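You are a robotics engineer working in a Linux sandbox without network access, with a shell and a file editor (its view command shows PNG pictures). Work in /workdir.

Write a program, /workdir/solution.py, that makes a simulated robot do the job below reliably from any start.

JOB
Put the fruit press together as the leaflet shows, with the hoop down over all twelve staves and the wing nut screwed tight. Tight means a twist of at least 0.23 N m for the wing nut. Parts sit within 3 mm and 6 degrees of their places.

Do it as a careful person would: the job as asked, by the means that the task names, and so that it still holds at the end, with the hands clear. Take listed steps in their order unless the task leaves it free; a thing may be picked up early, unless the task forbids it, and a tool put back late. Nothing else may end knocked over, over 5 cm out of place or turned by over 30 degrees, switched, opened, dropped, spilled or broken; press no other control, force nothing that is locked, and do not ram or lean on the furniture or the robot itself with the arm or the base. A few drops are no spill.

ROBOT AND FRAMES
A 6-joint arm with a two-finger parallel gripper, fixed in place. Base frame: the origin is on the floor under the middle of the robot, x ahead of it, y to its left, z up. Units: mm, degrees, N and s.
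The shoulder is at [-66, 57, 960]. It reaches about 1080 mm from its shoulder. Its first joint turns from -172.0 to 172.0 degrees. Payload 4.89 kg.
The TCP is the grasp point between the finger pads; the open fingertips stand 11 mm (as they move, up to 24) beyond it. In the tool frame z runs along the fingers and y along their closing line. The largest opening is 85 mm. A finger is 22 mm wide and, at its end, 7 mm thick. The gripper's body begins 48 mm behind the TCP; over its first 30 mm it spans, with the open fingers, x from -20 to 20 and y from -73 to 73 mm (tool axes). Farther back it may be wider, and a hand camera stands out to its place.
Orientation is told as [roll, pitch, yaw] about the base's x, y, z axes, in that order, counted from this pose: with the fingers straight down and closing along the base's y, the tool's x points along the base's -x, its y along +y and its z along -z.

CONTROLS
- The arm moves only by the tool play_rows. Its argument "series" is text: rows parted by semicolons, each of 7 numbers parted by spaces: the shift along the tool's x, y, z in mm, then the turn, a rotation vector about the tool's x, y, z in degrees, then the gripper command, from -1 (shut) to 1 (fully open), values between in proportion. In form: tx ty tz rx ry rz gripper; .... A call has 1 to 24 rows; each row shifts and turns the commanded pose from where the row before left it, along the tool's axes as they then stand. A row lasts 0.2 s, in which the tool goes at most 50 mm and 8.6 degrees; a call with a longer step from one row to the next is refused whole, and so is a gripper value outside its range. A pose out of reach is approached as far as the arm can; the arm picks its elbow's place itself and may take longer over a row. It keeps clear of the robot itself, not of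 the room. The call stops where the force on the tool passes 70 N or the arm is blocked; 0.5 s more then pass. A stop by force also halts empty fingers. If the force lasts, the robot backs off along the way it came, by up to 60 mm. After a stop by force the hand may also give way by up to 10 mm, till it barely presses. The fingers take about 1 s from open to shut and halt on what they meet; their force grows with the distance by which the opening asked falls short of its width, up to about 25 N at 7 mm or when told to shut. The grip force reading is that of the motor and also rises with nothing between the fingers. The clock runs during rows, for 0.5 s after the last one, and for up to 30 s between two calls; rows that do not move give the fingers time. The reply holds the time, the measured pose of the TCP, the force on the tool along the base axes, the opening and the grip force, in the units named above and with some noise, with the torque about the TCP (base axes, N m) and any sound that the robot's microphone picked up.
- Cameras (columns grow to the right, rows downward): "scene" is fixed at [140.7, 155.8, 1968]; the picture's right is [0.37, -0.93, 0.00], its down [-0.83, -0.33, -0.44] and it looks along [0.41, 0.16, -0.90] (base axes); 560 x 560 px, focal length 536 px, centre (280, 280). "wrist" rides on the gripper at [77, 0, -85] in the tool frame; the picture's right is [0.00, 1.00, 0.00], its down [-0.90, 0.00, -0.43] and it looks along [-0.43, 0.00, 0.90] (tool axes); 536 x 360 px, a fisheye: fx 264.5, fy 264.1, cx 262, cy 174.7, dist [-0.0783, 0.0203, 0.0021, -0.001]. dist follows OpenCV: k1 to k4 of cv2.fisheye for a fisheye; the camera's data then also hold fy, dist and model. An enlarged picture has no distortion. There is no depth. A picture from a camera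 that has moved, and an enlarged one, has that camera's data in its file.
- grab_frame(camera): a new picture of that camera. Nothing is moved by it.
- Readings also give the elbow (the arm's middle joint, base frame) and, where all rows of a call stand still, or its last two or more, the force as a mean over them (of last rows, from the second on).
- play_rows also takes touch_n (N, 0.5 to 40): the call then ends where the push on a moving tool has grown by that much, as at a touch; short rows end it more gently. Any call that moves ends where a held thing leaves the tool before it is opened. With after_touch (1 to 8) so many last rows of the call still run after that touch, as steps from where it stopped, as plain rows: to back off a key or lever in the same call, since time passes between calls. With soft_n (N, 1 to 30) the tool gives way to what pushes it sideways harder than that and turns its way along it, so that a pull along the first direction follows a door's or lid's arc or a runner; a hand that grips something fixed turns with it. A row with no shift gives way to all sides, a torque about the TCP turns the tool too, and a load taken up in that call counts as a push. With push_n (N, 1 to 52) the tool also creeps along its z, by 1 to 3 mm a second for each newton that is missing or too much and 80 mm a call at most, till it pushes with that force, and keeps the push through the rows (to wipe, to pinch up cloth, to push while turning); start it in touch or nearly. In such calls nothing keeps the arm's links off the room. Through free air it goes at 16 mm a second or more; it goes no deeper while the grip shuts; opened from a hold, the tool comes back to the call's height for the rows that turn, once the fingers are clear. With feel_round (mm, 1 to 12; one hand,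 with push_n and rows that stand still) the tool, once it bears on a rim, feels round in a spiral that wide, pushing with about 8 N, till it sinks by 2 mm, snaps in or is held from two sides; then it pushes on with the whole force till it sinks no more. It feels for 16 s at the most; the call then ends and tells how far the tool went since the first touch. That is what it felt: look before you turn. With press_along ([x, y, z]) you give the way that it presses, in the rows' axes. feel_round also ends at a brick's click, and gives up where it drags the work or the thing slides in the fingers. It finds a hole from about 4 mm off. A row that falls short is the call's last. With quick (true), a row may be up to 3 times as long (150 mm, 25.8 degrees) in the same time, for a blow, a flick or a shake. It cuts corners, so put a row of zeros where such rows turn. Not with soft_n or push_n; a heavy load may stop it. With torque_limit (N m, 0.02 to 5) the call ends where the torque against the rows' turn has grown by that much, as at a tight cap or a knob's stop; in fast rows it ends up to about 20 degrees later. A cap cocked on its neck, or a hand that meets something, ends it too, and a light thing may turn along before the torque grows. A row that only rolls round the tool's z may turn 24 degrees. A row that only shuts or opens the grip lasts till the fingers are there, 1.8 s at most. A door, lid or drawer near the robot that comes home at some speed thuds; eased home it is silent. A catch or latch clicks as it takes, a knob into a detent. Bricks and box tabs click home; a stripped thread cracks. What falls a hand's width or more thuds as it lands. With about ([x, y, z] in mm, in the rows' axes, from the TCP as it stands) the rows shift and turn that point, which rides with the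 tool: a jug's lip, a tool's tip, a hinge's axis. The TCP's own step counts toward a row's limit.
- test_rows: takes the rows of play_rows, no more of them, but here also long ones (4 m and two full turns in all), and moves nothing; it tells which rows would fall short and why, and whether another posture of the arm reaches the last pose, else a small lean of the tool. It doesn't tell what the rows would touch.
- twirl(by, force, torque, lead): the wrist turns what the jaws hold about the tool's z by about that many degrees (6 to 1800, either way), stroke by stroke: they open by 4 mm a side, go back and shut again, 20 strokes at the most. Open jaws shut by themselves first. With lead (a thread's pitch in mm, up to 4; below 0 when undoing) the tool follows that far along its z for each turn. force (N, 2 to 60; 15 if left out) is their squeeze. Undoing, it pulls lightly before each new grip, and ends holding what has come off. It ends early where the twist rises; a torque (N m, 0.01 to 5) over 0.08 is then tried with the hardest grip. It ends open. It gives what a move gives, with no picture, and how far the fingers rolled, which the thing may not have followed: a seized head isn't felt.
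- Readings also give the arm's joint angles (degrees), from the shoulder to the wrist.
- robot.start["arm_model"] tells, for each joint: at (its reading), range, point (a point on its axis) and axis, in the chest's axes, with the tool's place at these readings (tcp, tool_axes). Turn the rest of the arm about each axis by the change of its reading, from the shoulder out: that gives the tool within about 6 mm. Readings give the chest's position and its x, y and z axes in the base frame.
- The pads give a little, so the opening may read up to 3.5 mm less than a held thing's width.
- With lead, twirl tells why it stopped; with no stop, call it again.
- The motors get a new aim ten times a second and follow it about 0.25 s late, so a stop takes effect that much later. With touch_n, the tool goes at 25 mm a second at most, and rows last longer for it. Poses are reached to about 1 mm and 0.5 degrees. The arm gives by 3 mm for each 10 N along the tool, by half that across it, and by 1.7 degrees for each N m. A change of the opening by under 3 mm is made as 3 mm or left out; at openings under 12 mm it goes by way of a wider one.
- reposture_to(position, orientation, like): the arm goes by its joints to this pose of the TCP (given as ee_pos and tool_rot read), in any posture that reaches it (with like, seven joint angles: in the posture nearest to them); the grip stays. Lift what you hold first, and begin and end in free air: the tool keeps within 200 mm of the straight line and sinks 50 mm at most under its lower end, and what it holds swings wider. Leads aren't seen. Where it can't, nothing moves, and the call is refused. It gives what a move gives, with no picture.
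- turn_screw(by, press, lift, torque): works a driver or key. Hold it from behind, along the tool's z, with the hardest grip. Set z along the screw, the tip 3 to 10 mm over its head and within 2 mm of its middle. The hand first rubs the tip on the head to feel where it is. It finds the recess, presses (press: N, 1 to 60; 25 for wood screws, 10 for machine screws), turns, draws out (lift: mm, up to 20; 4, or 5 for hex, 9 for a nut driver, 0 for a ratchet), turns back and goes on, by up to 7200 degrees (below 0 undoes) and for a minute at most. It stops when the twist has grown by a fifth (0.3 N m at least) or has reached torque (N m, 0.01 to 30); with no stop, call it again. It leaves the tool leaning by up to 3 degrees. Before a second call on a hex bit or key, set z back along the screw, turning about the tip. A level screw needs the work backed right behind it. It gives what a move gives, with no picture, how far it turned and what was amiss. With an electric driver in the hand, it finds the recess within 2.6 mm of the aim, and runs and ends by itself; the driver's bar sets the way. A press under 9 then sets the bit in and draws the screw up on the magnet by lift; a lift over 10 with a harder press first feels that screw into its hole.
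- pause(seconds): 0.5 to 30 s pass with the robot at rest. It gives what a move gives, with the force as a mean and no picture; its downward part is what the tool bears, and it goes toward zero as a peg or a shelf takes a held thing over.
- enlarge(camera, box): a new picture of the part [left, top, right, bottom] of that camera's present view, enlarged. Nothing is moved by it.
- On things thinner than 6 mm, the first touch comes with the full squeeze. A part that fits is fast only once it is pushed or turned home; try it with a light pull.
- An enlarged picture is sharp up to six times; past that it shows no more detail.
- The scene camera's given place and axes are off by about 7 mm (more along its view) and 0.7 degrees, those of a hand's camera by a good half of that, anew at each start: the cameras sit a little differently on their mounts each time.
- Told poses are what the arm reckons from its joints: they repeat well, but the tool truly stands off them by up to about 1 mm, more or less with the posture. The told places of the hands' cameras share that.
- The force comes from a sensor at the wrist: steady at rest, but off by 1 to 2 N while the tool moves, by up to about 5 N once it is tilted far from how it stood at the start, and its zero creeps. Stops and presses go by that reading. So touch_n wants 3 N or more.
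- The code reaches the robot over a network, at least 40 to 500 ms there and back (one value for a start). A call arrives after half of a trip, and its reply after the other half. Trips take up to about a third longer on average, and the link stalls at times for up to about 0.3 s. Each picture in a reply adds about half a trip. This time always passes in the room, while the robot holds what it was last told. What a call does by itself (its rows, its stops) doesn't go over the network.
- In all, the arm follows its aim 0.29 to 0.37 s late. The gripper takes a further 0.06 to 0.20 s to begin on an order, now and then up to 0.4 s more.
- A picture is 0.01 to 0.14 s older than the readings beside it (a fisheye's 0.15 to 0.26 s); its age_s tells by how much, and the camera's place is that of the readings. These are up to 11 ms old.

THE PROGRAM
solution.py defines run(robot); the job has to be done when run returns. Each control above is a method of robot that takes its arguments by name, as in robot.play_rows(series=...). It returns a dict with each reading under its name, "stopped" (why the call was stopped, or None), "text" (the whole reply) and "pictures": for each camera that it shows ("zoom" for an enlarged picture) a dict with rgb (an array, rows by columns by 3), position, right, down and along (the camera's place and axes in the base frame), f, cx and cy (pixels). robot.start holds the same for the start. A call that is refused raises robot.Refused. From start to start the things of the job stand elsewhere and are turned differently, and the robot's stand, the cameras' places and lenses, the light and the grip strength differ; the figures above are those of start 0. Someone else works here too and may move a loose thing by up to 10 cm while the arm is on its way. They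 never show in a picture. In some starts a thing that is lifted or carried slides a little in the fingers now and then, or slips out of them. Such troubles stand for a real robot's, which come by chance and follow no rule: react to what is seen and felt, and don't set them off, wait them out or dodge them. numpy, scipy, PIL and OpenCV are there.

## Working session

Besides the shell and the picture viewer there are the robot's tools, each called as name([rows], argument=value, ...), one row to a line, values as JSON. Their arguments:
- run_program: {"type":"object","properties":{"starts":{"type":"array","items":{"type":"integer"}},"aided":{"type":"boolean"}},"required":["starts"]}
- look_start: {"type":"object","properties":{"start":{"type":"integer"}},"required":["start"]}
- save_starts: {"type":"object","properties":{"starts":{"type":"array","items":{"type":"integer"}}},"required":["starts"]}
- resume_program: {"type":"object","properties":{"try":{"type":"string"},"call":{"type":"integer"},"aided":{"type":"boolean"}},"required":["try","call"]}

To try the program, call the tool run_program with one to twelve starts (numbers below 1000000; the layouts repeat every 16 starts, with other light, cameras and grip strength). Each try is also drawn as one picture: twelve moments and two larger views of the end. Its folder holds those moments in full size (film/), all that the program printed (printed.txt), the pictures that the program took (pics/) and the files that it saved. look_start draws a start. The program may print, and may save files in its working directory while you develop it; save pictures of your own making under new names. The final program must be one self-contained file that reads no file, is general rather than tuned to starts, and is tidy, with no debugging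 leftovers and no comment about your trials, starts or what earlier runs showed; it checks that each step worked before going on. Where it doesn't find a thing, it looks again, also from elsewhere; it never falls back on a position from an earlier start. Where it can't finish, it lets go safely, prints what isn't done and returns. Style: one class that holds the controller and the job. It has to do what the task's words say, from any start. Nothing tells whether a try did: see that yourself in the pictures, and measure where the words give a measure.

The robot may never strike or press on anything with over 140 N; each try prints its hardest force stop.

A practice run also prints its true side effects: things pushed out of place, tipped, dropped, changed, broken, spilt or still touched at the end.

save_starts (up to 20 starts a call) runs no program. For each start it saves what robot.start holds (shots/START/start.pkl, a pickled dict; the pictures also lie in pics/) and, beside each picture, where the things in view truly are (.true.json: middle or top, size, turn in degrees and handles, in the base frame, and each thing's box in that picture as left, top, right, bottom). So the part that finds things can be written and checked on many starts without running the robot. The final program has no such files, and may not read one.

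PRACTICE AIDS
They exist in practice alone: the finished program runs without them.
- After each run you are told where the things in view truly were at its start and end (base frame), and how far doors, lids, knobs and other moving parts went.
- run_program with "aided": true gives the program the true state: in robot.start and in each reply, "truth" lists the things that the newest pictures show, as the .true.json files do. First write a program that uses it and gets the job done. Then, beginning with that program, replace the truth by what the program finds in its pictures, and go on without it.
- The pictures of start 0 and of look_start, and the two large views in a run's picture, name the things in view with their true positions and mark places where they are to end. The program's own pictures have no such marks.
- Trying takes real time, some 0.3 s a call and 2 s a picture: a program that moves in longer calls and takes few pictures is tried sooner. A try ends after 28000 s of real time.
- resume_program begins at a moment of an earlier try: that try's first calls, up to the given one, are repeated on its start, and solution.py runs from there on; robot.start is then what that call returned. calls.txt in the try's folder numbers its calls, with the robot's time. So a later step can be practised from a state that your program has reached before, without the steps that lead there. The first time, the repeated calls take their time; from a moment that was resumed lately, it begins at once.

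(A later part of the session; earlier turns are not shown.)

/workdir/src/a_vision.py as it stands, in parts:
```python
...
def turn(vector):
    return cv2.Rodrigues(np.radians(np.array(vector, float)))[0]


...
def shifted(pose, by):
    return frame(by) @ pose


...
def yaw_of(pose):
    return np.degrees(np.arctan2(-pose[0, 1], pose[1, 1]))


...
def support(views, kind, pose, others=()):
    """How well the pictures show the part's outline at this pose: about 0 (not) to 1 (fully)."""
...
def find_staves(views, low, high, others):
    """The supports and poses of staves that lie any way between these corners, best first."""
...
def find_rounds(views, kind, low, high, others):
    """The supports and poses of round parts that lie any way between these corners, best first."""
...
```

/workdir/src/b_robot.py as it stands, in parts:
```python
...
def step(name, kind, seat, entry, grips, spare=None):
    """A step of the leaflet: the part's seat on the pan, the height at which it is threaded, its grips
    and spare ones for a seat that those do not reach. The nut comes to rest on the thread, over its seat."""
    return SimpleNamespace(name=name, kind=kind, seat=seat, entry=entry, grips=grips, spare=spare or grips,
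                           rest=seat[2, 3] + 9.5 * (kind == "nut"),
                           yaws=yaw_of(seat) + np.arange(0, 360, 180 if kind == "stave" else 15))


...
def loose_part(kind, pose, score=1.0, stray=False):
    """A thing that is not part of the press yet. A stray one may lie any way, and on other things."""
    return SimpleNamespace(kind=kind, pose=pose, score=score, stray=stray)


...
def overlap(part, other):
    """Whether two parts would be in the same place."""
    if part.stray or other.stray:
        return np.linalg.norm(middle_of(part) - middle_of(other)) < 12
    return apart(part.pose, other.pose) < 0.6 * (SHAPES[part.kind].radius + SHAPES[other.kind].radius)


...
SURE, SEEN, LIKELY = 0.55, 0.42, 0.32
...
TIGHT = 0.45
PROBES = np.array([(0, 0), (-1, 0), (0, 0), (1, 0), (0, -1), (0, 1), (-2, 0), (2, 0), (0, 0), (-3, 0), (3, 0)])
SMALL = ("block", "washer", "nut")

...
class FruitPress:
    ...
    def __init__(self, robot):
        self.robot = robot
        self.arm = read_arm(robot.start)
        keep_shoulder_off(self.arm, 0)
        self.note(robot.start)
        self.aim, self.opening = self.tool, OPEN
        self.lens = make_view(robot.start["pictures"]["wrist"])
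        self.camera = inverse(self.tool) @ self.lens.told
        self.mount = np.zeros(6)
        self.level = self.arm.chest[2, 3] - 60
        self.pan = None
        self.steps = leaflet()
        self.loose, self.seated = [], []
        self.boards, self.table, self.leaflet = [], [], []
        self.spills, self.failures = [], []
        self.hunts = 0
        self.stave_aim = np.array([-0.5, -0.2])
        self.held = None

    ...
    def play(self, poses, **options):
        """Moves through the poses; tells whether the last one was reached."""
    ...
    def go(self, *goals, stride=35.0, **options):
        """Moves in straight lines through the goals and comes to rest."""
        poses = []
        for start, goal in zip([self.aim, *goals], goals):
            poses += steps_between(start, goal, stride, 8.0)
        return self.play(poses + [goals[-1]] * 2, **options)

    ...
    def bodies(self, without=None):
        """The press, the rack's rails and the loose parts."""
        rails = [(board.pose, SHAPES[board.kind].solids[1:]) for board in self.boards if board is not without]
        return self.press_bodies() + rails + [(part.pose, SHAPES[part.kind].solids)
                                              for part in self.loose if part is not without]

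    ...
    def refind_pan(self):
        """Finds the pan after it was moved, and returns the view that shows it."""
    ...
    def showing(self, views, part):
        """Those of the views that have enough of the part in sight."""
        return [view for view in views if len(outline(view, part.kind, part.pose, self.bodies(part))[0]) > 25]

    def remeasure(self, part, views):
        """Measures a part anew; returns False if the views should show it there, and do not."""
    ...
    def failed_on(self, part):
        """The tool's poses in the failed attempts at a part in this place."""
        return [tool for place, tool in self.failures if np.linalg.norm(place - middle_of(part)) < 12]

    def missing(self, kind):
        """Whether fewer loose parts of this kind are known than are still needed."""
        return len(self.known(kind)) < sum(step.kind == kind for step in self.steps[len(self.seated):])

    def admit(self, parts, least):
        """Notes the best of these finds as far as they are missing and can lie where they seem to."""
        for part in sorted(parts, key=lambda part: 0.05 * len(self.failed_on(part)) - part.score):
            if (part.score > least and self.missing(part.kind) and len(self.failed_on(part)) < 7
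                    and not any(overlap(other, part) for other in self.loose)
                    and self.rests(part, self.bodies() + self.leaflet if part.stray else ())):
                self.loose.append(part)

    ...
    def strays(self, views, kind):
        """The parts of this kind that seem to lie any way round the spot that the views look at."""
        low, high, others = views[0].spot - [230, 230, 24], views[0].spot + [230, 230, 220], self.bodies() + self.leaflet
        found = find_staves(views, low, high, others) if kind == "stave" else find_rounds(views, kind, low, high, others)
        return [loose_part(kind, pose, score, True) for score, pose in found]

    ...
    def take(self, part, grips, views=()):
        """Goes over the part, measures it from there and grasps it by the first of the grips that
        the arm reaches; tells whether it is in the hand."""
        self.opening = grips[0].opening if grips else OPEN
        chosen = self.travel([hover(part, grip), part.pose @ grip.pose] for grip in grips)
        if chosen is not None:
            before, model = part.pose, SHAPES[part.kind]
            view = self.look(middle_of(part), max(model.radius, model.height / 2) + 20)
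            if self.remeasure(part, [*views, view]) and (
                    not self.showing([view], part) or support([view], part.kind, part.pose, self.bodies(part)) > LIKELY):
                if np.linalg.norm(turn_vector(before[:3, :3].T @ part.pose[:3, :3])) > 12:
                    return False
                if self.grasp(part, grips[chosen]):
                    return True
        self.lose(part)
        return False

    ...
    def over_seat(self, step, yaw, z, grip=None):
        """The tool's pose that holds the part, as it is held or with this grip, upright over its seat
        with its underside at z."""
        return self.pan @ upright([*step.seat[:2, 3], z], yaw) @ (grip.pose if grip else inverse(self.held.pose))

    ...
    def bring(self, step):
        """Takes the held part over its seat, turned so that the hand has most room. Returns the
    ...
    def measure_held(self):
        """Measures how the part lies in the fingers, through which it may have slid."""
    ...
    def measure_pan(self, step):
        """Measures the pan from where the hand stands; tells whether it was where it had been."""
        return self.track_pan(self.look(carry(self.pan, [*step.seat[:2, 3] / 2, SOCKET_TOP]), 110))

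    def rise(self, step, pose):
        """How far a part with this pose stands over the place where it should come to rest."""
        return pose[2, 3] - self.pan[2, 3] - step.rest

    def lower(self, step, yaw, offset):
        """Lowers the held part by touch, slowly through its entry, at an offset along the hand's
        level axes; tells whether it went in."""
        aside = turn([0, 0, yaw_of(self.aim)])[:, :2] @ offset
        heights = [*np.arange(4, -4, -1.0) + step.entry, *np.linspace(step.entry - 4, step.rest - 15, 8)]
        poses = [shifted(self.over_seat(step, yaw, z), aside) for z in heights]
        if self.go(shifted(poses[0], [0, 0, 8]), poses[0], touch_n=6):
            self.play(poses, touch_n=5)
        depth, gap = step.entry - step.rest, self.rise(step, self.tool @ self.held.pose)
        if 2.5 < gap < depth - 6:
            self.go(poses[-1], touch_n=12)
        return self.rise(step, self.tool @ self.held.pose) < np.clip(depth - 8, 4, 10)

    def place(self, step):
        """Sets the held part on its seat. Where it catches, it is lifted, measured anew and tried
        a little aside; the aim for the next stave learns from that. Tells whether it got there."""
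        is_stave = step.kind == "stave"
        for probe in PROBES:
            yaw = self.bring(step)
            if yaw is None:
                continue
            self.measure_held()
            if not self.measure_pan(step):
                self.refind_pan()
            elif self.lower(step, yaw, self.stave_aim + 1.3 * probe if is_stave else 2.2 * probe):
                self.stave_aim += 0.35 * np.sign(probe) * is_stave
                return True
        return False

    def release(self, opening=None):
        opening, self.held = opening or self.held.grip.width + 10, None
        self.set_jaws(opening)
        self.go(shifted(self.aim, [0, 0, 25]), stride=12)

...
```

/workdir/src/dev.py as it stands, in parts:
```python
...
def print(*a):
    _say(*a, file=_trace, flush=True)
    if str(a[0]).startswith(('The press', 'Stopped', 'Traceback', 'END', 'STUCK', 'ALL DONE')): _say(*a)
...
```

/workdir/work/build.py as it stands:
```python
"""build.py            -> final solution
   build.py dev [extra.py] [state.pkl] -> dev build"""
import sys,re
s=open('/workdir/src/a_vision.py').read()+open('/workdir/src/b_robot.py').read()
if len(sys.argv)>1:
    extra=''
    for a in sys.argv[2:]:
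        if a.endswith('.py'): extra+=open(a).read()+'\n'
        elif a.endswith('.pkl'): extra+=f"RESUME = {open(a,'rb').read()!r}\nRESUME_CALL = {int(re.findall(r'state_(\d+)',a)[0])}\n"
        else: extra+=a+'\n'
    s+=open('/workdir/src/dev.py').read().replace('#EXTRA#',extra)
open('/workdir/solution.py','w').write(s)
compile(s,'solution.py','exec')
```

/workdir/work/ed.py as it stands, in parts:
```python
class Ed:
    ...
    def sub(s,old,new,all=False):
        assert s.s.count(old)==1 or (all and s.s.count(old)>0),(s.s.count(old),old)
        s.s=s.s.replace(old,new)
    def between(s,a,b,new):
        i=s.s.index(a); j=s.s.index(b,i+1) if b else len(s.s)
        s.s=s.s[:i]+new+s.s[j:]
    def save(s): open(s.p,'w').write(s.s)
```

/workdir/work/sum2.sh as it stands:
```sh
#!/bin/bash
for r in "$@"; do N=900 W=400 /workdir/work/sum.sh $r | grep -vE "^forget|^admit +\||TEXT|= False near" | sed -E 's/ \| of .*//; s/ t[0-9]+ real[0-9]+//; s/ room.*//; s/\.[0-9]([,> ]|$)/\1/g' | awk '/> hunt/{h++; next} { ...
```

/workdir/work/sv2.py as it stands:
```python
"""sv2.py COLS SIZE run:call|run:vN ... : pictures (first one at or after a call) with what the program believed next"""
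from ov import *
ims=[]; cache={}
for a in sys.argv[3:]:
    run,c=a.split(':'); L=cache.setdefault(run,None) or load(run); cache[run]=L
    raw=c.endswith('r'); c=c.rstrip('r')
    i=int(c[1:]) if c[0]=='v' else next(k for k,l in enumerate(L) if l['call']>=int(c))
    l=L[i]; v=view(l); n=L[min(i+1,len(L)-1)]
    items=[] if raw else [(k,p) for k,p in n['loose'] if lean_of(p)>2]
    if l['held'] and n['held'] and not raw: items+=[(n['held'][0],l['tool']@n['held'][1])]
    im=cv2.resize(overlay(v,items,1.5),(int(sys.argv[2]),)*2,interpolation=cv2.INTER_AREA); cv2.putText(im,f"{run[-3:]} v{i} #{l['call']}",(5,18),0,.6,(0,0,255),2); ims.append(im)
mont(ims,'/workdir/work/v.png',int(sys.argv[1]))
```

```bash
cd /workdir/work && cat ed.py && cat > e60.py <<'E'
from ed import Ed
e=Ed()
e.sub('''PROBES = np.array([(0, 0), (-1, 0), (0, 0), (1, 0), (0, -1), (0, 1), (-2, 0), (2, 0), (0, 0), (-3, 0), (3, 0)])
''','''PROBES = 2.2 * np.array([(0, 0), (0, 0), (-1, 0), (1, 0), (0, -1), (0, 1), (0, 0), (-2, 1), (2, -1), (-2, -1), (2, 1)])
''')
e.sub('''        self.stave_aim = np.array([-0.5, -0.2])
''','')
e.between('''    def lower(self, step, yaw, offset):''','''    def release(self''','''    def lower(self, step, yaw, offset):
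        """Lowers the held part by touch, slowly through its entry, at an offset along the hand's
        level axes. A stave that meets the socket's rim feels round for it. Tells whether it went in."""
        aside = turn([0, 0, yaw_of(self.aim)])[:, :2] @ offset
        heights = [*np.arange(4, -4, -1.0) + step.entry, *np.linspace(step.entry - 4, step.rest - 15, 8)]
        poses = [shifted(self.over_seat(step, yaw, z), aside) for z in heights]
        if self.go(shifted(poses[0], [0, 0, 8]), poses[0], touch_n=6):
            self.play(poses, touch_n=5)
        depth, gap = step.entry - step.rest, self.rise(step, self.tool @ self.held.pose)
        if step.kind == "stave" and abs(gap - depth) < 6:
            self.play([self.aim] * 3, push_n=6, feel_round=5, press_along=list(-self.aim[2, :3]))
            self.go(shifted(self.aim, [0, 0, -35]), touch_n=8)
        elif 2.5 < gap <= depth - 6:
            self.go(poses[-1], touch_n=12)
        return self.rise(step, self.tool @ self.held.pose) < np.clip(depth - 8, 4, 10)

    def place(self, step):
        """Sets the held part on its seat. Where it catches, it is lifted, measured anew and tried
        a little aside. Tells whether it got there."""
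        for probe in PROBES:
            yaw = self.bring(step)
            if yaw is None:
                continue
            self.measure_held()
            if not self.measure_pan(step):
                self.refind_pan()
            elif self.lower(step, yaw, probe):
                return True
        return False

''')
e.sub('''        for part in sorted(parts, key=lambda part: 0.05 * len(self.failed_on(part)) - part.score):
            if (part.score > least and self.missing(part.kind) and len(self.failed_on(part)) < 7
                    and not any(overlap(other, part) for other in self.loose)
''','''        for part in sorted(parts, key=lambda part: 0.05 * len(self.failed_on(part)) - part.score):
            seated = [loose_part(done.kind, self.pan @ done.seat) for done in self.seated if done.kind == part.kind]
            if (part.score > least and self.missing(part.kind) and len(self.failed_on(part)) < 7
                    and not any(overlap(other, part) for other in self.loose + seated)
''')
e.sub('''        low, high, others = views[0].spot - [230, 230, 24], views[0].spot + [230, 230, 220], self.bodies() + self.leaflet
        found = find_staves(views, low, high, others) if kind == "stave" else find_rounds(views, kind, low, high, others)
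''','''        space = views[0].spot - [230, 230, 24], views[0].spot + [230, 230, 220], self.bodies() + self.leaflet
        found = find_staves(views, *space) if kind == "stave" else find_rounds(views, kind, *space)
''')
e.sub('''            if self.remeasure(part, [*views, view]) and (
                    not self.showing([view], part) or support([view], part.kind, part.pose, self.bodies(part)) > LIKELY):
''','''            if self.remeasure(part, [*views, view]) and all(
                    support([near], part.kind, part.pose, self.bodies(part)) > LIKELY
                    for near in self.showing([view], part)):
''')
e.save()
E
python e60.py && cd .. && awk 'length>120{print FILENAME": "FNR}' src/a_vision.py src/b_robot.py
```

```text
class Ed:
    def __init__(s,p='/workdir/src/b_robot.py'): s.p=p; s.s=open(p).read()
    def sub(s,old,new,all=False):
        assert s.s.count(old)==1 or (all and s.s.count(old)>0),(s.s.count(old),old)
        s.s=s.s.replace(old,new)
    def between(s,a,b,new):
        i=s.s.index(a); j=s.s.index(b,i+1) if b else len(s.s)
        s.s=s.s[:i]+new+s.s[j:]
    def save(s): open(s.p,'w').write(s.s)
```

```bash
cd /workdir && python work/build.py dev
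```

```text
(no output)
```

run_program(starts=[405,496,497,498,499,500,502,503])

```text
start 405: the program ran to its end; ended at 1343 s after 612 calls; force stops 0; side effects: none; picture: runs/036_start405/film.png
truly, at the start (base frame, mm): fruit press pan middle [395.0, 246.0, 1008.0], turned -92.0 degrees; beech stave middle [311.0, 609.0, 962.0], turned -90.0 degrees; beech stave middle [312.0, 552.0, 962.0], turned -90.0 degrees; beech stave middle [312.0, 495.0, 962.0], turned -89.0 degrees; beech stave middle [371.0, 609.0, 962.0], turned -90.0 degrees; beech stave middle [372.0, 552.0, 962.0], turned -89.0 degrees; beech stave middle [372.0, 495.0, 962.0], turned -89.0 degrees; beech stave middle [431.0, 610.0, 962.0], turned -89.0 degrees; beech stave middle [432.0, 553.0, 962.0], turned -89.0 degrees; beech stave middle [432.0, 496.0, 962.0], turned -89.0 degrees; beech stave middle [491.0, 610.0, 962.0], turned -89.0 degrees; beech stave middle [492.0, 553.0, 962.0], turned -89.0 degrees; beech stave middle [492.0, 496.0, 962.0], turned -89.0 degrees; strainer disc middle [319.0, 40.0, 919.0], turned -89.0 degrees; pressing ram middle [296.0, -147.0, 955.0], turned 116.0 degrees; basket hoop middle [476.0, -73.0, 924.0], turned -89.0 degrees
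truly, at the end (base frame, mm): fruit press pan middle [393.0, 244.0, 1008.0], turned -92.0 degrees; beech stave middle [437.0, 297.0, 994.0], turned 148.0 degrees; beech stave middle [457.0, 211.0, 994.0], turned -122.0 degrees; beech stave middle [402.0, 182.0, 994.0], turned 178.0 degrees; beech stave middle [351.0, 277.0, 994.0], turned -122.0 degrees; beech stave middle [459.0, 273.0, 994.0], turned 118.0 degrees; beech stave middle [433.0, 190.0, 994.0], turned -153.0 degrees; beech stave middle [350.0, 215.0, 994.0], turned 118.0 degrees; beech stave middle [375.0, 299.0, 994.0], turned -152.0 degrees; beech stave middle [466.0, 242.0, 994.0], turned -93.0 degrees; beech stave middle [371.0, 191.0, 994.0], turned 148.0 degrees; beech stave middle [342.0, 246.0, 994.0], turned -91.0 degrees; beech stave middle [406.0, 306.0, 994.0], turned 178.0 degrees; strainer disc middle [404.0, 245.0, 951.0], turned -9.0 degrees; pressing ram middle [405.0, 245.0, 990.0], turned -125.0 degrees; basket hoop middle [405.0, 245.0, 1048.0], turned -60.0 degrees
The press is assembled and its wing nut is tight.
END real 2070.6515967845917 sim 1342.4 calls 612 pics 121 min j1 -39.3

start 496: the program ran to its end; ended at 1465 s after 636 calls; force stops 0; side effects: none; picture: runs/036_start496/film.png
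truly, at the start (base frame, mm): fruit press pan middle [609.0, 256.0, 1008.0], turned -96.0 degrees; beech stave middle [515.0, 612.0, 962.0], turned -90.0 degrees; beech stave middle [515.0, 555.0, 962.0], turned -90.0 degrees; beech stave middle [515.0, 498.0, 962.0], turned -90.0 degrees; beech stave middle [575.0, 612.0, 962.0], turned -90.0 degrees; beech stave middle [575.0, 555.0, 962.0], turned -90.0 degrees; beech stave middle [575.0, 498.0, 962.0], turned -90.0 degrees; beech stave middle [635.0, 612.0, 962.0], turned -90.0 degrees; beech stave middle [635.0, 555.0, 962.0], turned -90.0 degrees; beech stave middle [635.0, 498.0, 962.0], turned -90.0 degrees; beech stave middle [695.0, 612.0, 962.0], turned -90.0 degrees; beech stave middle [695.0, 555.0, 962.0], turned -90.0 degrees; beech stave middle [695.0, 498.0, 962.0], turned -90.0 degrees; strainer disc middle [478.0, 55.0, 919.0], turned -85.0 degrees; pressing ram middle [517.0, -93.0, 955.0], turned -90.0 degrees; basket hoop middle [673.0, -71.0, 924.0], turned -90.0 degrees
truly, at the end (base frame, mm): fruit press pan middle [609.0, 255.0, 1008.0], turned -95.0 degrees; beech stave middle [655.0, 305.0, 994.0], turned 145.0 degrees; beech stave middle [670.0, 218.0, 994.0], turned -125.0 degrees; beech stave middle [614.0, 192.0, 994.0], turned 175.0 degrees; beech stave middle [594.0, 310.0, 994.0], turned -155.0 degrees; beech stave middle [681.0, 249.0, 994.0], turned -95.0 degrees; beech stave middle [646.0, 198.0, 994.0], turned -155.0 degrees; beech stave middle [558.0, 259.0, 994.0], turned -96.0 degrees; beech stave middle [625.0, 316.0, 994.0], turned 174.0 degrees; beech stave middle [676.0, 280.0, 994.0], turned 115.0 degrees; beech stave middle [584.0, 203.0, 994.0], turned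 145.0 degrees; beech stave middle [563.0, 228.0, 994.0], turned 115.0 degrees; beech stave middle [569.0, 290.0, 994.0], turned -124.0 degrees; strainer disc middle [620.0, 255.0, 951.0], turned -31.0 degrees; pressing ram middle [620.0, 255.0, 990.0], turned -47.0 degrees; basket hoop middle [620.0, 255.0, 1048.0], turned -68.0 degrees
The press is assembled and its wing nut is tight.
END real 2201.3566291332245 sim 1464.8 calls 636 pics 128 min j1 -33.0

start 497: the program ran to its end; ended at 1123 s after 580 calls; force stops 0; side effects: none; picture: runs/036_start497/film.png
truly, at the start (base frame, mm): fruit press pan middle [570.0, 238.0, 1008.0], turned -93.0 degrees; beech stave middle [515.0, 612.0, 962.0], turned -90.0 degrees; beech stave middle [515.0, 555.0, 962.0], turned -90.0 degrees; beech stave middle [515.0, 498.0, 962.0], turned -90.0 degrees; beech stave middle [575.0, 612.0, 962.0], turned -90.0 degrees; beech stave middle [575.0, 555.0, 962.0], turned -90.0 degrees; beech stave middle [575.0, 498.0, 962.0], turned -90.0 degrees; beech stave middle [635.0, 612.0, 962.0], turned -90.0 degrees; beech stave middle [635.0, 555.0, 962.0], turned -90.0 degrees; beech stave middle [635.0, 498.0, 962.0], turned -90.0 degrees; beech stave middle [695.0, 612.0, 962.0], turned -90.0 degrees; beech stave middle [695.0, 555.0, 962.0], turned -90.0 degrees; beech stave middle [695.0, 498.0, 962.0], turned -90.0 degrees; strainer disc middle [517.0, 43.0, 919.0], turned -90.0 degrees; pressing ram middle [526.0, -102.0, 955.0], turned 77.0 degrees; basket hoop middle [673.0, -71.0, 924.0], turned -90.0 degrees
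truly, at the end (base frame, mm): fruit press pan middle [570.0, 238.0, 1008.0], turned -93.0 degrees; beech stave middle [615.0, 289.0, 994.0], turned 146.0 degrees; beech stave middle [632.0, 203.0, 994.0], turned -124.0 degrees; beech stave middle [577.0, 176.0, 994.0], turned 177.0 degrees; beech stave middle [553.0, 293.0, 994.0], turned -154.0 degrees; beech stave middle [643.0, 234.0, 994.0], turned -93.0 degrees; beech stave middle [608.0, 182.0, 994.0], turned -153.0 degrees; beech stave middle [519.0, 241.0, 994.0], turned -93.0 degrees; beech stave middle [584.0, 300.0, 994.0], turned 177.0 degrees; beech stave middle [636.0, 266.0, 994.0], turned 117.0 degrees; beech stave middle [547.0, 186.0, 994.0], turned 147.0 degrees; beech stave middle [526.0, 210.0, 994.0], turned 117.0 degrees; beech stave middle [530.0, 272.0, 994.0], turned -123.0 degrees; strainer disc middle [582.0, 237.0, 951.0], turned -56.0 degrees; pressing ram middle [582.0, 237.0, 990.0], turned 103.0 degrees; basket hoop middle [582.0, 238.0, 1048.0], turned -65.0 degrees
The press is assembled and its wing nut is tight.
END real 1648.2607650756836 sim 1122.8 calls 580 pics 116 min j1 -34.5

start 498: the program ran to its end; ended at 1263 s after 632 calls; force stops 0; side effects: none; picture: runs/036_start498/film.png
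truly, at the start (base frame, mm): fruit press pan middle [505.0, 350.0, 1008.0], turned -90.0 degrees; beech stave middle [415.0, 712.0, 962.0], turned -90.0 degrees; beech stave middle [415.0, 655.0, 962.0], turned -90.0 degrees; beech stave middle [415.0, 598.0, 962.0], turned -90.0 degrees; beech stave middle [475.0, 712.0, 962.0], turned -90.0 degrees; beech stave middle [475.0, 655.0, 962.0], turned -90.0 degrees; beech stave middle [475.0, 598.0, 962.0], turned -90.0 degrees; beech stave middle [535.0, 712.0, 962.0], turned -90.0 degrees; beech stave middle [535.0, 655.0, 962.0], turned -90.0 degrees; beech stave middle [535.0, 598.0, 962.0], turned -90.0 degrees; beech stave middle [595.0, 712.0, 962.0], turned -90.0 degrees; beech stave middle [595.0, 655.0, 962.0], turned -90.0 degrees; beech stave middle [595.0, 598.0, 962.0], turned -90.0 degrees; strainer disc middle [390.0, 145.0, 919.0], turned 28.0 degrees; pressing ram middle [375.0, -8.0, 955.0], turned 76.0 degrees; basket hoop middle [573.0, 29.0, 924.0], turned -90.0 degrees
truly, at the end (base frame, mm): fruit press pan middle [506.0, 349.0, 1008.0], turned -90.0 degrees; beech stave middle [548.0, 403.0, 994.0], turned 150.0 degrees; beech stave middle [570.0, 318.0, 994.0], turned -120.0 degrees; beech stave middle [516.0, 287.0, 994.0], turned 180.0 degrees; beech stave middle [463.0, 380.0, 994.0], turned -119.0 degrees; beech stave middle [570.0, 380.0, 994.0], turned 119.0 degrees; beech stave middle [547.0, 295.0, 994.0], turned -150.0 degrees; beech stave middle [463.0, 318.0, 994.0], turned 120.0 degrees; beech stave middle [485.0, 403.0, 994.0], turned -149.0 degrees; beech stave middle [578.0, 348.0, 994.0], turned -89.0 degrees; beech stave middle [485.0, 295.0, 994.0], turned 149.0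 degrees; beech stave middle [454.0, 349.0, 994.0], turned -89.0 degrees; beech stave middle [516.0, 411.0, 994.0], turned 180.0 degrees; strainer disc middle [517.0, 349.0, 951.0], turned 97.0 degrees; pressing ram middle [516.0, 349.0, 990.0], turned 102.0 degrees; basket hoop middle [516.0, 349.0, 1048.0], turned -76.0 degrees
The press is assembled and its wing nut is tight.
END real 1906.1086602210999 sim 1262.5 calls 632 pics 125 min j1 -46.8

start 499: the program ran to its end; ended at 1445 s after 592 calls; force stops 0; side effects: none; picture: runs/036_start499/film.png
truly, at the start (base frame, mm): fruit press pan middle [455.0, 350.0, 1008.0], turned -90.0 degrees; beech stave middle [365.0, 712.0, 962.0], turned -90.0 degrees; beech stave middle [365.0, 655.0, 962.0], turned -90.0 degrees; beech stave middle [365.0, 598.0, 962.0], turned -90.0 degrees; beech stave middle [425.0, 712.0, 962.0], turned -90.0 degrees; beech stave middle [425.0, 655.0, 962.0], turned -90.0 degrees; beech stave middle [425.0, 598.0, 962.0], turned -90.0 degrees; beech stave middle [485.0, 712.0, 962.0], turned -90.0 degrees; beech stave middle [485.0, 655.0, 962.0], turned -90.0 degrees; beech stave middle [485.0, 598.0, 962.0], turned -90.0 degrees; beech stave middle [545.0, 712.0, 962.0], turned -90.0 degrees; beech stave middle [545.0, 655.0, 962.0], turned -90.0 degrees; beech stave middle [545.0, 598.0, 962.0], turned -90.0 degrees; strainer disc middle [343.0, 162.0, 919.0], turned -157.0 degrees; pressing ram middle [338.0, -25.0, 955.0], turned -19.0 degrees; basket hoop middle [523.0, 29.0, 924.0], turned -90.0 degrees
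truly, at the end (base frame, mm): fruit press pan middle [455.0, 350.0, 1008.0], turned -90.0 degrees; beech stave middle [466.0, 412.0, 994.0], turned 180.0 degrees; beech stave middle [519.0, 319.0, 994.0], turned -120.0 degrees; beech stave middle [466.0, 288.0, 994.0], turned -180.0 degrees; beech stave middle [413.0, 381.0, 994.0], turned -120.0 degrees; beech stave middle [519.0, 381.0, 994.0], turned 120.0 degrees; beech stave middle [497.0, 296.0, 994.0], turned -150.0 degrees; beech stave middle [412.0, 319.0, 994.0], turned 121.0 degrees; beech stave middle [435.0, 403.0, 994.0], turned -150.0 degrees; beech stave middle [528.0, 350.0, 994.0], turned -90.0 degrees; beech stave middle [435.0, 296.0, 994.0], turned 149.0 degrees; beech stave middle [404.0, 350.0, 994.0], turned -90.0 degrees; beech stave middle [497.0, 404.0, 994.0], turned 151.0 degrees; strainer disc middle [466.0, 350.0, 951.0], turned -82.0 degrees; pressing ram middle [466.0, 350.0, 990.0], turned -35.0 degrees; basket hoop middle [466.0, 350.0, 1048.0], turned -73.0 degrees
The press is assembled and its wing nut is tight.
END real 2101.5384244918823 sim 1444.4 calls 592 pics 116 min j1 -68.7

start 500: the program ran to its end; ended at 1434 s after 607 calls; force stops 0; side effects: none; picture: runs/036_start500/film.png
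truly, at the start (base frame, mm): fruit press pan middle [494.0, 303.0, 1008.0], turned -87.0 degrees; beech stave middle [415.0, 662.0, 962.0], turned -90.0 degrees; beech stave middle [415.0, 605.0, 962.0], turned -90.0 degrees; beech stave middle [415.0, 548.0, 962.0], turned -90.0 degrees; beech stave middle [475.0, 662.0, 962.0], turned -90.0 degrees; beech stave middle [475.0, 605.0, 962.0], turned -90.0 degrees; beech stave middle [475.0, 548.0, 962.0], turned -90.0 degrees; beech stave middle [535.0, 662.0, 962.0], turned -90.0 degrees; beech stave middle [535.0, 605.0, 962.0], turned -90.0 degrees; beech stave middle [535.0, 548.0, 962.0], turned -90.0 degrees; beech stave middle [595.0, 662.0, 962.0], turned -90.0 degrees; beech stave middle [595.0, 605.0, 962.0], turned -90.0 degrees; beech stave middle [595.0, 548.0, 962.0], turned -90.0 degrees; strainer disc middle [400.0, 111.0, 919.0], turned -161.0 degrees; pressing ram middle [384.0, -47.0, 955.0], turned -141.0 degrees; basket hoop middle [573.0, -21.0, 924.0], turned -90.0 degrees
truly, at the end (base frame, mm): fruit press pan middle [495.0, 303.0, 1008.0], turned -88.0 degrees; beech stave middle [534.0, 357.0, 995.0], turned 152.0 degrees; beech stave middle [560.0, 274.0, 994.0], turned -117.0 degrees; beech stave middle [507.0, 241.0, 994.0], turned -177.0 degrees; beech stave middle [451.0, 332.0, 995.0], turned -118.0 degrees; beech stave middle [558.0, 336.0, 994.0], turned 122.0 degrees; beech stave middle [538.0, 251.0, 994.0], turned -148.0 degrees; beech stave middle [453.0, 270.0, 994.0], turned 122.0 degrees; beech stave middle [473.0, 355.0, 995.0], turned -148.0 degrees; beech stave middle [567.0, 306.0, 994.0], turned -88.0 degrees; beech stave middle [476.0, 248.0, 994.0], turned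 152.0 degrees; beech stave middle [444.0, 301.0, 994.0], turned -88.0 degrees; beech stave middle [503.0, 365.0, 994.0], turned -178.0 degrees; strainer disc middle [506.0, 302.0, 951.0], turned -95.0 degrees; pressing ram middle [506.0, 303.0, 990.0], turned -127.0 degrees; basket hoop middle [506.0, 302.0, 1048.0], turned -58.0 degrees
The press is assembled and its wing nut is tight.
END real 2209.997062921524 sim 1433.7 calls 607 pics 121 min j1 -54.4

start 502: the program ran to its end; ended at 1422 s after 657 calls; force stops 0; side effects: none; picture: runs/036_start502/film.png
truly, at the start (base frame, mm): fruit press pan middle [572.0, 354.0, 1008.0], turned -176.0 degrees; beech stave middle [465.0, 712.0, 962.0], turned -90.0 degrees; beech stave middle [465.0, 655.0, 962.0], turned -90.0 degrees; beech stave middle [465.0, 598.0, 962.0], turned -90.0 degrees; beech stave middle [525.0, 712.0, 962.0], turned -90.0 degrees; beech stave middle [525.0, 655.0, 962.0], turned -90.0 degrees; beech stave middle [525.0, 598.0, 962.0], turned -90.0 degrees; beech stave middle [585.0, 712.0, 962.0], turned -90.0 degrees; beech stave middle [585.0, 655.0, 962.0], turned -90.0 degrees; beech stave middle [585.0, 598.0, 962.0], turned -90.0 degrees; beech stave middle [645.0, 712.0, 962.0], turned -90.0 degrees; beech stave middle [645.0, 655.0, 962.0], turned -90.0 degrees; beech stave middle [645.0, 598.0, 962.0], turned -90.0 degrees; strainer disc middle [434.0, 128.0, 919.0], turned -88.0 degrees; pressing ram middle [421.0, -26.0, 955.0], turned 11.0 degrees; basket hoop middle [623.0, 29.0, 924.0], turned -90.0 degrees
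truly, at the end (base frame, mm): fruit press pan middle [572.0, 353.0, 1008.0], turned -177.0 degrees; beech stave middle [628.0, 314.0, 994.0], turned -116.0 degrees; beech stave middle [545.0, 287.0, 994.0], turned -27.0 degrees; beech stave middle [511.0, 339.0, 994.0], turned -87.0 degrees; beech stave middle [601.0, 398.0, 994.0], turned 153.0 degrees; beech stave middle [607.0, 291.0, 994.0], turned -147.0 degrees; beech stave middle [521.0, 309.0, 994.0], turned 124.0 degrees; beech stave middle [539.0, 394.0, 994.0], turned -147.0 degrees; beech stave middle [625.0, 376.0, 994.0], turned 123.0 degrees; beech stave middle [576.0, 281.0, 994.0], turned -177.0 degrees; beech stave middle [518.0, 370.0, 994.0], turned -115.0 degrees; beech stave middle [569.0, 404.0, 994.0], turned -177.0 degrees; beech stave middle [635.0, 346.0, 994.0], turned -87.0 degrees; strainer disc middle [574.0, 343.0, 951.0], turned -50.0 degrees; pressing ram middle [572.0, 343.0, 990.0], turned 29.0 degrees; basket hoop middle [572.0, 343.0, 1048.0], turned -57.0 degrees
The press is assembled and its wing nut is tight.
END real 2078.0744144916534 sim 1421.7 calls 657 pics 132 min j1 -40.3

start 503: the program ran to its end; ended at 1229 s after 596 calls; force stops 0; side effects: none; picture: runs/036_start503/film.png
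truly, at the start (base frame, mm): fruit press pan middle [417.0, 181.0, 1008.0], turned -86.0 degrees; beech stave middle [315.0, 562.0, 962.0], turned -90.0 degrees; beech stave middle [315.0, 505.0, 962.0], turned -90.0 degrees; beech stave middle [315.0, 448.0, 962.0], turned -90.0 degrees; beech stave middle [375.0, 562.0, 962.0], turned -90.0 degrees; beech stave middle [375.0, 505.0, 962.0], turned -90.0 degrees; beech stave middle [375.0, 448.0, 962.0], turned -90.0 degrees; beech stave middle [435.0, 562.0, 962.0], turned -90.0 degrees; beech stave middle [435.0, 505.0, 962.0], turned -90.0 degrees; beech stave middle [435.0, 448.0, 962.0], turned -90.0 degrees; beech stave middle [495.0, 562.0, 962.0], turned -90.0 degrees; beech stave middle [495.0, 505.0, 962.0], turned -90.0 degrees; beech stave middle [495.0, 448.0, 962.0], turned -90.0 degrees; strainer disc middle [315.0, -24.0, 919.0], turned -90.0 degrees; pressing ram middle [316.0, -166.0, 955.0], turned -19.0 degrees; basket hoop middle [473.0, -121.0, 924.0], turned -90.0 degrees
truly, at the end (base frame, mm): fruit press pan middle [419.0, 179.0, 1008.0], turned -87.0 degrees; beech stave middle [457.0, 236.0, 994.0], turned 153.0 degrees; beech stave middle [485.0, 152.0, 994.0], turned -117.0 degrees; beech stave middle [433.0, 118.0, 994.0], turned -177.0 degrees; beech stave middle [374.0, 208.0, 994.0], turned -117.0 degrees; beech stave middle [482.0, 214.0, 994.0], turned 123.0 degrees; beech stave middle [463.0, 128.0, 994.0], turned -147.0 degrees; beech stave middle [378.0, 146.0, 994.0], turned 123.0 degrees; beech stave middle [396.0, 232.0, 994.0], turned -147.0 degrees; beech stave middle [491.0, 184.0, 994.0], turned -87.0 degrees; beech stave middle [401.0, 125.0, 994.0], turned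 153.0 degrees; beech stave middle [367.0, 176.0, 994.0], turned -87.0 degrees; beech stave middle [426.0, 242.0, 994.0], turned -177.0 degrees; strainer disc middle [430.0, 180.0, 951.0], turned 56.0 degrees; pressing ram middle [430.0, 179.0, 990.0], turned 89.0 degrees; basket hoop middle [430.0, 180.0, 1048.0], turned -73.0 degrees
The press is assembled and its wing nut is tight.
END real 1907.8552112579346 sim 1229.2 calls 596 pics 118 min j1 -41.3
```

```bash
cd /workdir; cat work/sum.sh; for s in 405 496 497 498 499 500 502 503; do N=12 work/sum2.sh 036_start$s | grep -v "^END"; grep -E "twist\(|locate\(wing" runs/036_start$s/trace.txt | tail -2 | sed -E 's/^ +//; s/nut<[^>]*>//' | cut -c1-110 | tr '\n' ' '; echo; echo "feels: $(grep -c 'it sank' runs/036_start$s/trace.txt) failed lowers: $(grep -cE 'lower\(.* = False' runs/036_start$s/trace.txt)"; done
```

```text
#!/bin/bash
# one-screen summary of unusual events in runs
for r in "$@"; do echo "== $r"; grep -E "DROP|STUCK|Stopped|assembled|ALL DONE|Trace|Error|left the|leant|> hunt|admit [a-z]|forget|set_down\(\) =|drag\(|grasp.*False|rate .*NONE|rate [a-z]*<[^ ]* [^ ]* l[1-9][0-9]|= False near|refind_pan|locate.*None|place.*False|twist|spin|END|stopped=" runs/$r/trace.txt | sed -E "s/^ +//; s/,\[ns.*//" | grep -vE "^admit (stave<[^ ]* y[^ ]* l0.0>s0.[0-9]* ){5}|^admit .*ram.*hoop|^admit .*hoop.*ram|^#[0-9]* play_rows stopped=.*torque" | cut -c1-${W:-150} | awk '{k=$0; sub(/^#[0-9]+ /,"",k); if(k!=p) print; p=k}' | head -${N:-40}; done
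== 036_start405
#183 play_rows stopped=stopped in row 3: it sank and bears again, or is held from two sides; the commanded pose is now the measure
#208 play_rows stopped=stopped in row 3: it sank and bears again, or is held from two sides; the commanded pose is now the measure
#257 play_rows stopped=stopped in row 3: it sank and bears again, or is held from two sides; the commanded pose is now the measure
#305 play_rows stopped=stopped in row 3: it sank and bears again, or is held from two sides; the commanded pose is now the measure
#379 play_rows stopped=stopped in row 3: it sank and bears again, or is held from two sides; the commanded pose is now the measure
#557 spin(<404,243,1129 y28 l0>,69.52) = False Mz-0.03 <404,243,1129 y139 l0>
#585 spin(<404,243,1129 y136 l0>,177.57) = True Mz-0.14 <403,243,1128 y35 l0>
#605 twist(-0.01,165.27) = True Mz0.52 <404,244,1129 y-5 l0>
The press is assembled and its wing nut is tight.
#605 twist(-0.01,165.27) = True Mz0.52 <404.7,244.1,1129.8 y-5.3 l0.1> #611 locate(wing nut) = s0.70 s0.70 rel<-0.0,0.2,-0.8 y16.4 l0.0> 
feels: 5 failed lowers: 0
== 036_start496
#125 play_rows stopped=stopped in row 3: it sank and bears again, or is held from two sides; the commanded pose is now the measure
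#196 play_rows stopped=stopped in row 3: it sank and bears again, or is held from two sides; the commanded pose is now the measure
#311 play_rows stopped=stopped in row 3: it sank and bears again, or is held from two sides; the commanded pose is now the measure
#325 locate(stave 10) = None
(1 hunts) admit stave<541,262,939 y87 l0>s0.63
#580 spin(<619,254,1129 y39 l0>,91.06) = False Mz0.01 <619,254,1128 y128 l0>
#608 spin(<619,254,1129 y127 l0>,178.66) = True Mz-0.04 <619,254,1128 y34 l0>
#629 twist(0.02,195.36) = True Mz0.48 <620,253,1129 y9 l0>
The press is assembled and its wing nut is tight.
#629 twist(0.02,195.36) = True Mz0.48 <620.4,253.9,1129.9 y9.3 l0.1> #635 locate(wing nut) = s0.72 s0.72 rel<-0.2,0.3,-1.0 y34.0 l0.0> 
feels: 3 failed lowers: 1
== 036_start497
#213 play_rows stopped=stopped in row 3: it sank and bears again, or is held from two sides; the commanded pose is now the measure
#467 rate nut<767,514,900 y1 l12>s0.40 n4 cost 50 w28 o44 <764,515,932 y1 l12>
#524 spin(<580,237,1129 y12 l0>,63.53) = False Mz-0.02 <581,238,1130 y128 l0>
#552 spin(<580,238,1129 y125 l0>,177.39) = True Mz-0.09 <581,237,1129 y14 l0>
#573 twist(-0.03,161.55) = True Mz0.50 <581,238,1129 y-18 l0>
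The press is assembled and its wing nut is tight.
#573 twist(-0.03,161.55) = True Mz0.50 <581.0,238.0,1129.7 y-18.8 l0.3> #579 locate(wing nut) = s0.66 s0.66 rel<-0.2,-0.0,-1.2 y2.5 l0.0> 
feels: 1 failed lowers: 0
== 036_start498
#122 play_rows stopped=stopped in row 3: it sank and bears again, or is held from two sides; the commanded pose is now the measure
#193 play_rows stopped=stopped in row 3: it sank and bears again, or is held from two sides; the commanded pose is now the measure
#218 play_rows stopped=stopped in row 3: it sank and bears again, or is held from two sides; the commanded pose is now the measure
#266 play_rows stopped=stopped in row 3: it sank and bears again, or is held from two sides; the commanded pose is now the measure
#307 play_rows stopped=stopped in row 3: the held thing left the tool; the commanded pose is now the measured one {}
#318 locate(stave 10) = None
(1 hunts) admit stave<587,655,907 y90 l0>s0.61
#347 play_rows stopped=stopped in row 3: it sank and bears again, or is held from two sides; the commanded pose is now the measure
#570 spin(<515,349,1128 y-0 l0>,38.31) = False Mz-0.03 <515,349,1128 y141 l0>
#603 spin(<515,349,1128 y-37 l0>,1.27) = True Mz-0.12 <515,349,1128 y0 l0>
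#625 twist(-0.01,139.09) = True Mz0.51 <515,349,1128 y-34 l0>
#625 twist(-0.01,139.09) = True Mz0.51 <515.2,349.9,1128.8 y-34.6 l0.2> #631 locate(wing nut) = s0.62 s0.62 rel<0.2,0.2,-0.7 y164.5 l0.0> 
feels: 5 failed lowers: 0
== 036_start499
#189 play_rows stopped=stopped in row 3: it sank and bears again, or is held from two sides; the commanded pose is now the measure
#258 play_rows stopped=stopped in row 3: it sank and bears again, or is held from two sides; the commanded pose is now the measure
#529 spin(<466,350,1129 y-0 l0>,34.89) = False Mz0.00 <466,349,1129 y144 l0>
#562 spin(<466,350,1129 y-33 l0>,1.66) = True Mz-0.03 <467,349,1128 y-3 l0>
#585 twist(0.01,141.21) = True Mz0.52 <466,349,1129 y-33 l0>
The press is assembled and its wing nut is tight.
#585 twist(0.01,141.21) = True Mz0.52 <466.5,349.8,1129.3 y-33.1 l0.1> #591 locate(wing nut) = s0.66 s0.66 rel<0.2,0.3,-0.4 y165.2 l0.0> 
feels: 2 failed lowers: 0
== 036_start500
#134 play_rows stopped=stopped in row 3: it sank and bears again, or is held from two sides; the commanded pose is now the measure
#351 play_rows stopped=stopped in row 3: it sank and bears again, or is held from two sides; the commanded pose is now the measure
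#450 rate block<552,728,902 y-0 l10>s0.33 n19 cost 4 w54 o70 <551,731,927 y90 l14>
#551 spin(<507,302,1129 y2 l0>,44.05) = False Mz0.00 <506,302,1128 y138 l0>
#579 spin(<507,303,1129 y137 l0>,179.52) = True Mz-0.10 <506,303,1128 y-0 l0>
#600 twist(0.00,147.61) = True Mz0.49 <506,302,1129 y-28 l0>
The press is assembled and its wing nut is tight.
#600 twist(0.00,147.61) = True Mz0.49 <506.9,302.8,1129.2 y-28.7 l0.3> #606 locate(wing nut) = s0.64 s0.64 rel<0.4,0.3,-0.1 y-10.4 l0.0> 
feels: 2 failed lowers: 1
== 036_start502
#140 play_rows stopped=stopped in row 11: the held thing left the tool; the commanded pose is now the measured one {'heard': 'thud
#151 locate(stave 3) = None
(1 hunts) admit stave<462,434,904 y-179 l81>s0.65
#163 rate stave<462,434,904 y-179 l81>s0.65 n32 cost 46 w26 o40 <500,518,940 y67 l22>
#177 set_down() = None
(1 hunts) admit stave<411,159,913 y-46 l89>s0.64
#193 rate stave<411,159,913 y-46 l89>s0.64 n32 cost 4 w26 o40 <444,140,936 y-30 l15>
#207 set_down() = None
#225 play_rows stopped=stopped in row 3: it sank and bears again, or is held from two sides; the commanded pose is now the measure
#524 rate washer<397,537,907 y-0 l24>s0.65 n39 cost 18 w40 o56 <387,534,931 y106 l22>
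#602 spin(<572,342,1130 y-8 l0>,34.12) = False Mz-0.01 <572,342,1130 y137 l0>
#650 twist(0.01,128.78) = True Mz0.51 <573.3,342.0,1130.3 y-41.9 l0.2> #656 locate(wing nut) = s0.74 s0.74 rel<-0.2,0.6,0.3 y63.5 l0.0> 
feels: 1 failed lowers: 0
== 036_start503
#226 play_rows stopped=stopped in row 3: it sank and bears again, or is held from two sides; the commanded pose is now the measure
#250 play_rows stopped=stopped in row 3: it sank and bears again, or is held from two sides; the commanded pose is now the measure
#320 play_rows stopped=stopped in row 3: it sank and bears again, or is held from two sides; the commanded pose is now the measure
#541 spin(<429,179,1129 y39 l0>,89.06) = False Mz0.02 <429,179,1129 y129 l0>
#568 spin(<429,180,1129 y127 l0>,177.97) = True Mz-0.01 <429,180,1127 y40 l0>
#589 twist(0.01,200.03) = True Mz0.47 <429,180,1129 y15 l0>
The press is assembled and its wing nut is tight.
#589 twist(0.01,200.03) = True Mz0.47 <429.8,180.5,1129.1 y15.6 l0.2> #595 locate(wing nut) = s0.66 s0.66 rel<-0.1,0.2,-1.3 y31.2 l0.0> 
feels: 3 failed lowers: 1
```

```bash
cd /workdir/work && cat > ends.py <<'E'
"""ends.py RUNPREFIX : the last hand-camera picture of each try"""
import sys,glob
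from PIL import Image, ImageDraw
ds=sorted(sum([glob.glob(f'/workdir/runs/{p}*') for p in sys.argv[1:]],[]))
S=320; cols=min(4,len(ds)); W=Image.new('RGB',(S*cols,S*((len(ds)+cols-1)//cols)))
for i,d in enumerate(ds):
    fs=sorted(glob.glob(d+'/pics/*.png')+glob.glob(d+'/pics/*.jpg'),key=lambda f:int(f.split('/')[-1].split('_')[0]))
    im=Image.open(fs[-1]).convert('RGB').resize((S,S)); ImageDraw.Draw(im).text((4,4),d.split('/')[-1],fill='blue')
    W.paste(im,(S*(i%cols),S*(i//cols)))
W.save('/workdir/work/v.png')
E
python ends.py 036; ls ../runs/036_start405/pics | tail -4
```

```text
646_zoom.json
646_zoom.png
666_zoom.json
666_zoom.png
```

View /workdir/work/v.png

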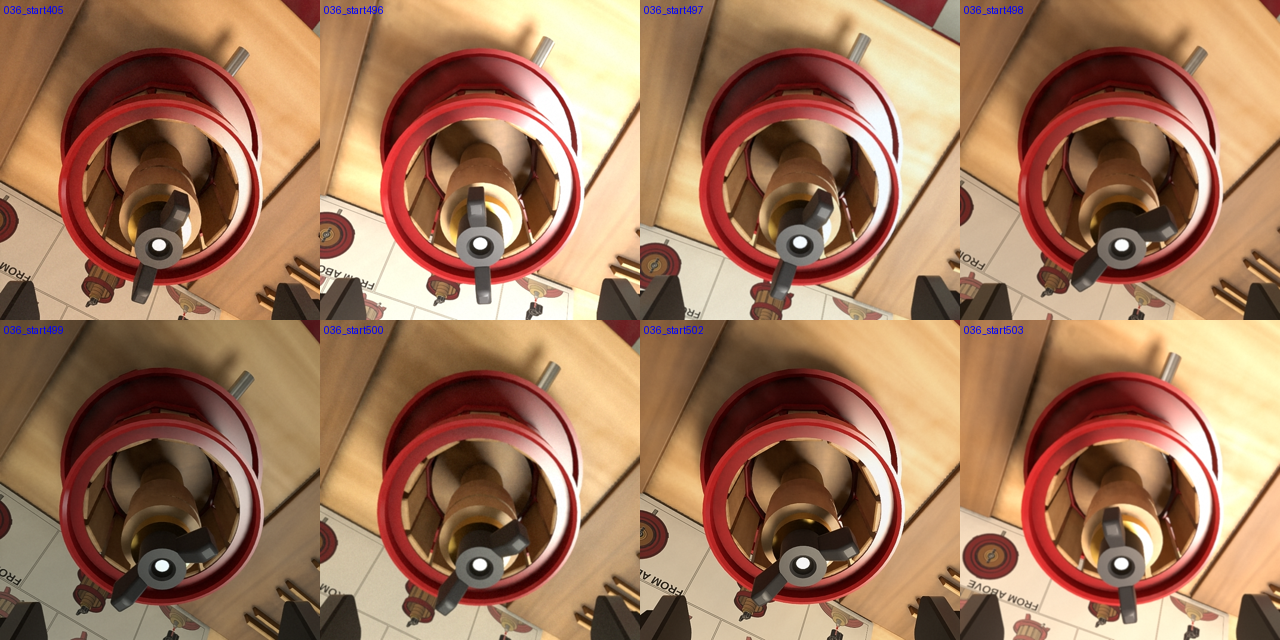

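```bash
cd /workdir && sed -i 's/|stopped=" runs/|left the tool" runs/' work/sum.sh && awk '/> fit_in\(stave 10/,/> hunt/' runs/036_start496/trace.txt | sed -E 's/^ +//' | cut -c1-200 | tail -16; echo; awk '/#163 rate/,/#193 rate/' runs/036_start502/trace.txt | sed -E 's/^ +//' | grep -v "^admit  |" | cut -c1-200
```

```text
#304 grasp(stave<632.6,612.3,908.5 y90.3 l0.0>s1.00,ns) = True w10.1
#304 pick(stave 10,[ns,ns]) = None
#306 bring(stave 10) = 270.00
#307 measure_held() = None s[0.28,0.25,0.31,0.23,0.26] moved<0.0,0.0,0.0 y0.0 l0.0>[0. 0. 0.] w10.1
#308 track_pan(view71) = True  pan<619.3,254.5,899.1 y175.2 l0.0> s[0.66]
#310 t750 play{'touch_n': 5} n16 ok=False <550.1,259.4,1073.9 y86.5 l26.2> err[-1.3  2.  38.5][ 1.2  0.4 -0.1] F[0.4 0.1 0.6] M[-0.04 -0.05 0.06] w10.1
#311 play_rows stopped=stopped in row 3: it sank and bears again, or is held from two sides; the commanded pose is now the measured one {'mean force': [0.35, 0.33, 4.4], 'the tool went since the first
#311 t761 play{'push_n': 6, 'feel_round': 5, 'press_along': [np.float64(0.4399391698559152), np.float64(-0.02977426447215903), np.float64(0.8975338545156)]} n3 ok=False <545.9,259.8,1053.1 y86.9 l26.4
#312 t763 play{'touch_n': 8} n4 ok=False <546.0,259.7,1053.1 y86.8 l26.5> err[ 0.1 -0.1 35. ][-0.1  0.1  0. ] F[0.  0.9 1.4] M[-0.13 -0.13 0.00] w10.1
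#312 lower(stave 10,270.00,[0. 0.]) = True gap2.6
#312 place(stave 10) = True
#318 track_pan(view72) = True  pan<619.3,254.6,899.1 y174.8 l0.0> s[0.64]
#321 track_pan(view73) = True  pan<619.5,254.7,899.4 y174.7 l0.0> s[0.69]
#325 track_pan(view74) = True  pan<619.4,254.4,898.9 y174.7 l0.0> s[0.63]
#325 locate(stave 10) = None
#325 t787 real1107 > hunt([ 545.8  259.7 1077.8])

#163 rate stave<462.6,434.4,904.6 y-179.0 l81.8>s0.65 n32 cost 46 w26 o40 <500.8,518.5,940.4 y67.0 l22.1> room 4.2 0.8s
remeasure stave <462.6,434.4,904.6 y-179.0 l81.8> -> <462.9,434.7,903.6 y179.3 l81.1> = True near 0.75 view42
#170 grasp(stave<462.9,434.7,903.6 y179.3 l81.1>s0.65,ns) = True w25.9
#170 t374 real578 > set_down()
#175 t387 play{'touch_n': 4} n14 ok=False <487.1,115.7,1007.1 y-30.2 l60.3> err[ 0.2 -0.4 15.8][-0.   0.1  0. ] F[-0.1 -1.6 -1.8] M[0.05 -0.27 0.25] w25.9
TEXT ['heard: thud']
#177 set_down() = None
#177 stand_up(stave<462.9,434.7,903.6 y179.3 l81.1>s0.65) = None
remeasure stave <506.7,104.1,910.9 y60.0 l0.0> -> <506.7,104.1,910.9 y60.0 l0.0> = False near 0.07 view43
forget stave<506.7,104.1,910.9 y60.0 l0.0>s1.00
#181 t398 real603 > hunt([506.7 104.1 963.4])
admit stave<411.5,159.7,913.9 y-46.0 l89.6>s0.64 | of ['stave', 'stray', 0.42] [0.64, 0.44, 0.4, 0.36, 0.35]
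#193 hunt([506.7 104.1 963.4]) = None
#193 review(stave<506.7,104.1,910.9 y60.0 l0.0>s1.00) = None
#193 rate stave<411.5,159.7,913.9 y-46.0 l89.6>s0.64 n32 cost 4 w26 o40 <444.1,140.0,936.2 y-30.3 l15.4> room 69.6 0.4s
```

```bash
cd /workdir/work && python sv2.py 3 500 036_start496:307 036_start496:307r 036_start496:284r; cd ..; grep -h "measure_held" runs/036_start*/trace.txt | grep -oE "s\[[0-9.,]*\]" | python -c "
import sys,numpy as np
v=[max(map(float,l.strip()[2:-1].split(','))) for l in sys.stdin]; print(np.sort(v)[:25], len(v))"; grep -E "measure_held" runs/036_start496/trace.txt | sed -E 's/^ +//' | cut -c1-140 | sed -n 8,16p
```

```text
[0.31 0.46 0.53 0.55 0.56 0.57 0.57 0.57 0.59 0.59 0.59 0.59 0.6  0.6
 0.6  0.6  0.61 0.61 0.61 0.62 0.62 0.62 0.62 0.62 0.64] 164
#217 measure_held() = None s[0.81,0.67,0.39,0.33,0.24] moved<-0.7,-0.3,-0.3 y0.1 l0.4>[0.2 0.3 0.1] w10.1
#239 measure_held() = None s[0.77,0.80,0.45,0.44,0.26] moved<-0.7,-0.0,-1.2 y0.1 l0.6>[0.4 0.4 0.1] w10.1
#261 measure_held() = None s[0.81,0.67,0.37,0.29,0.24] moved<-0.3,-0.4,-0.1 y0.1 l0.2>[0.2 0.1 0.1] w10.1
#283 measure_held() = None s[0.86,0.85,0.38,0.35,0.22] moved<0.5,0.7,-2.7 y-0.0 l0.5>[ 0.3 -0.4 -0. ] w10.1
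#307 measure_held() = None s[0.28,0.25,0.31,0.23,0.26] moved<0.0,0.0,0.0 y0.0 l0.0>[0. 0. 0.] w10.1
#347 measure_held() = None s[0.88,0.64,0.47,0.31,0.21] moved<0.9,0.4,0.6 y-0.0 l0.6>[ 0.1 -0.6 -0. ] w10.1
#370 measure_held() = None s[0.71,0.63,0.37,0.24,0.20] moved<-1.3,0.8,-0.3 y-0.1 l0.8>[ 0.   0.8 -0.1] w10.1
#393 measure_held() = None s[0.75,0.74,0.36,0.27,0.22] moved<-0.8,1.2,-0.3 y-0.1 l0.4>[ 0.1  0.4 -0.1] w10.1
#417 measure_held() = None s[0.68,0.67,0.46] moved<-2.3,0.9,-2.8 y0.0 l0.7>[ 0.7 -0.2  0. ] w5.5
```

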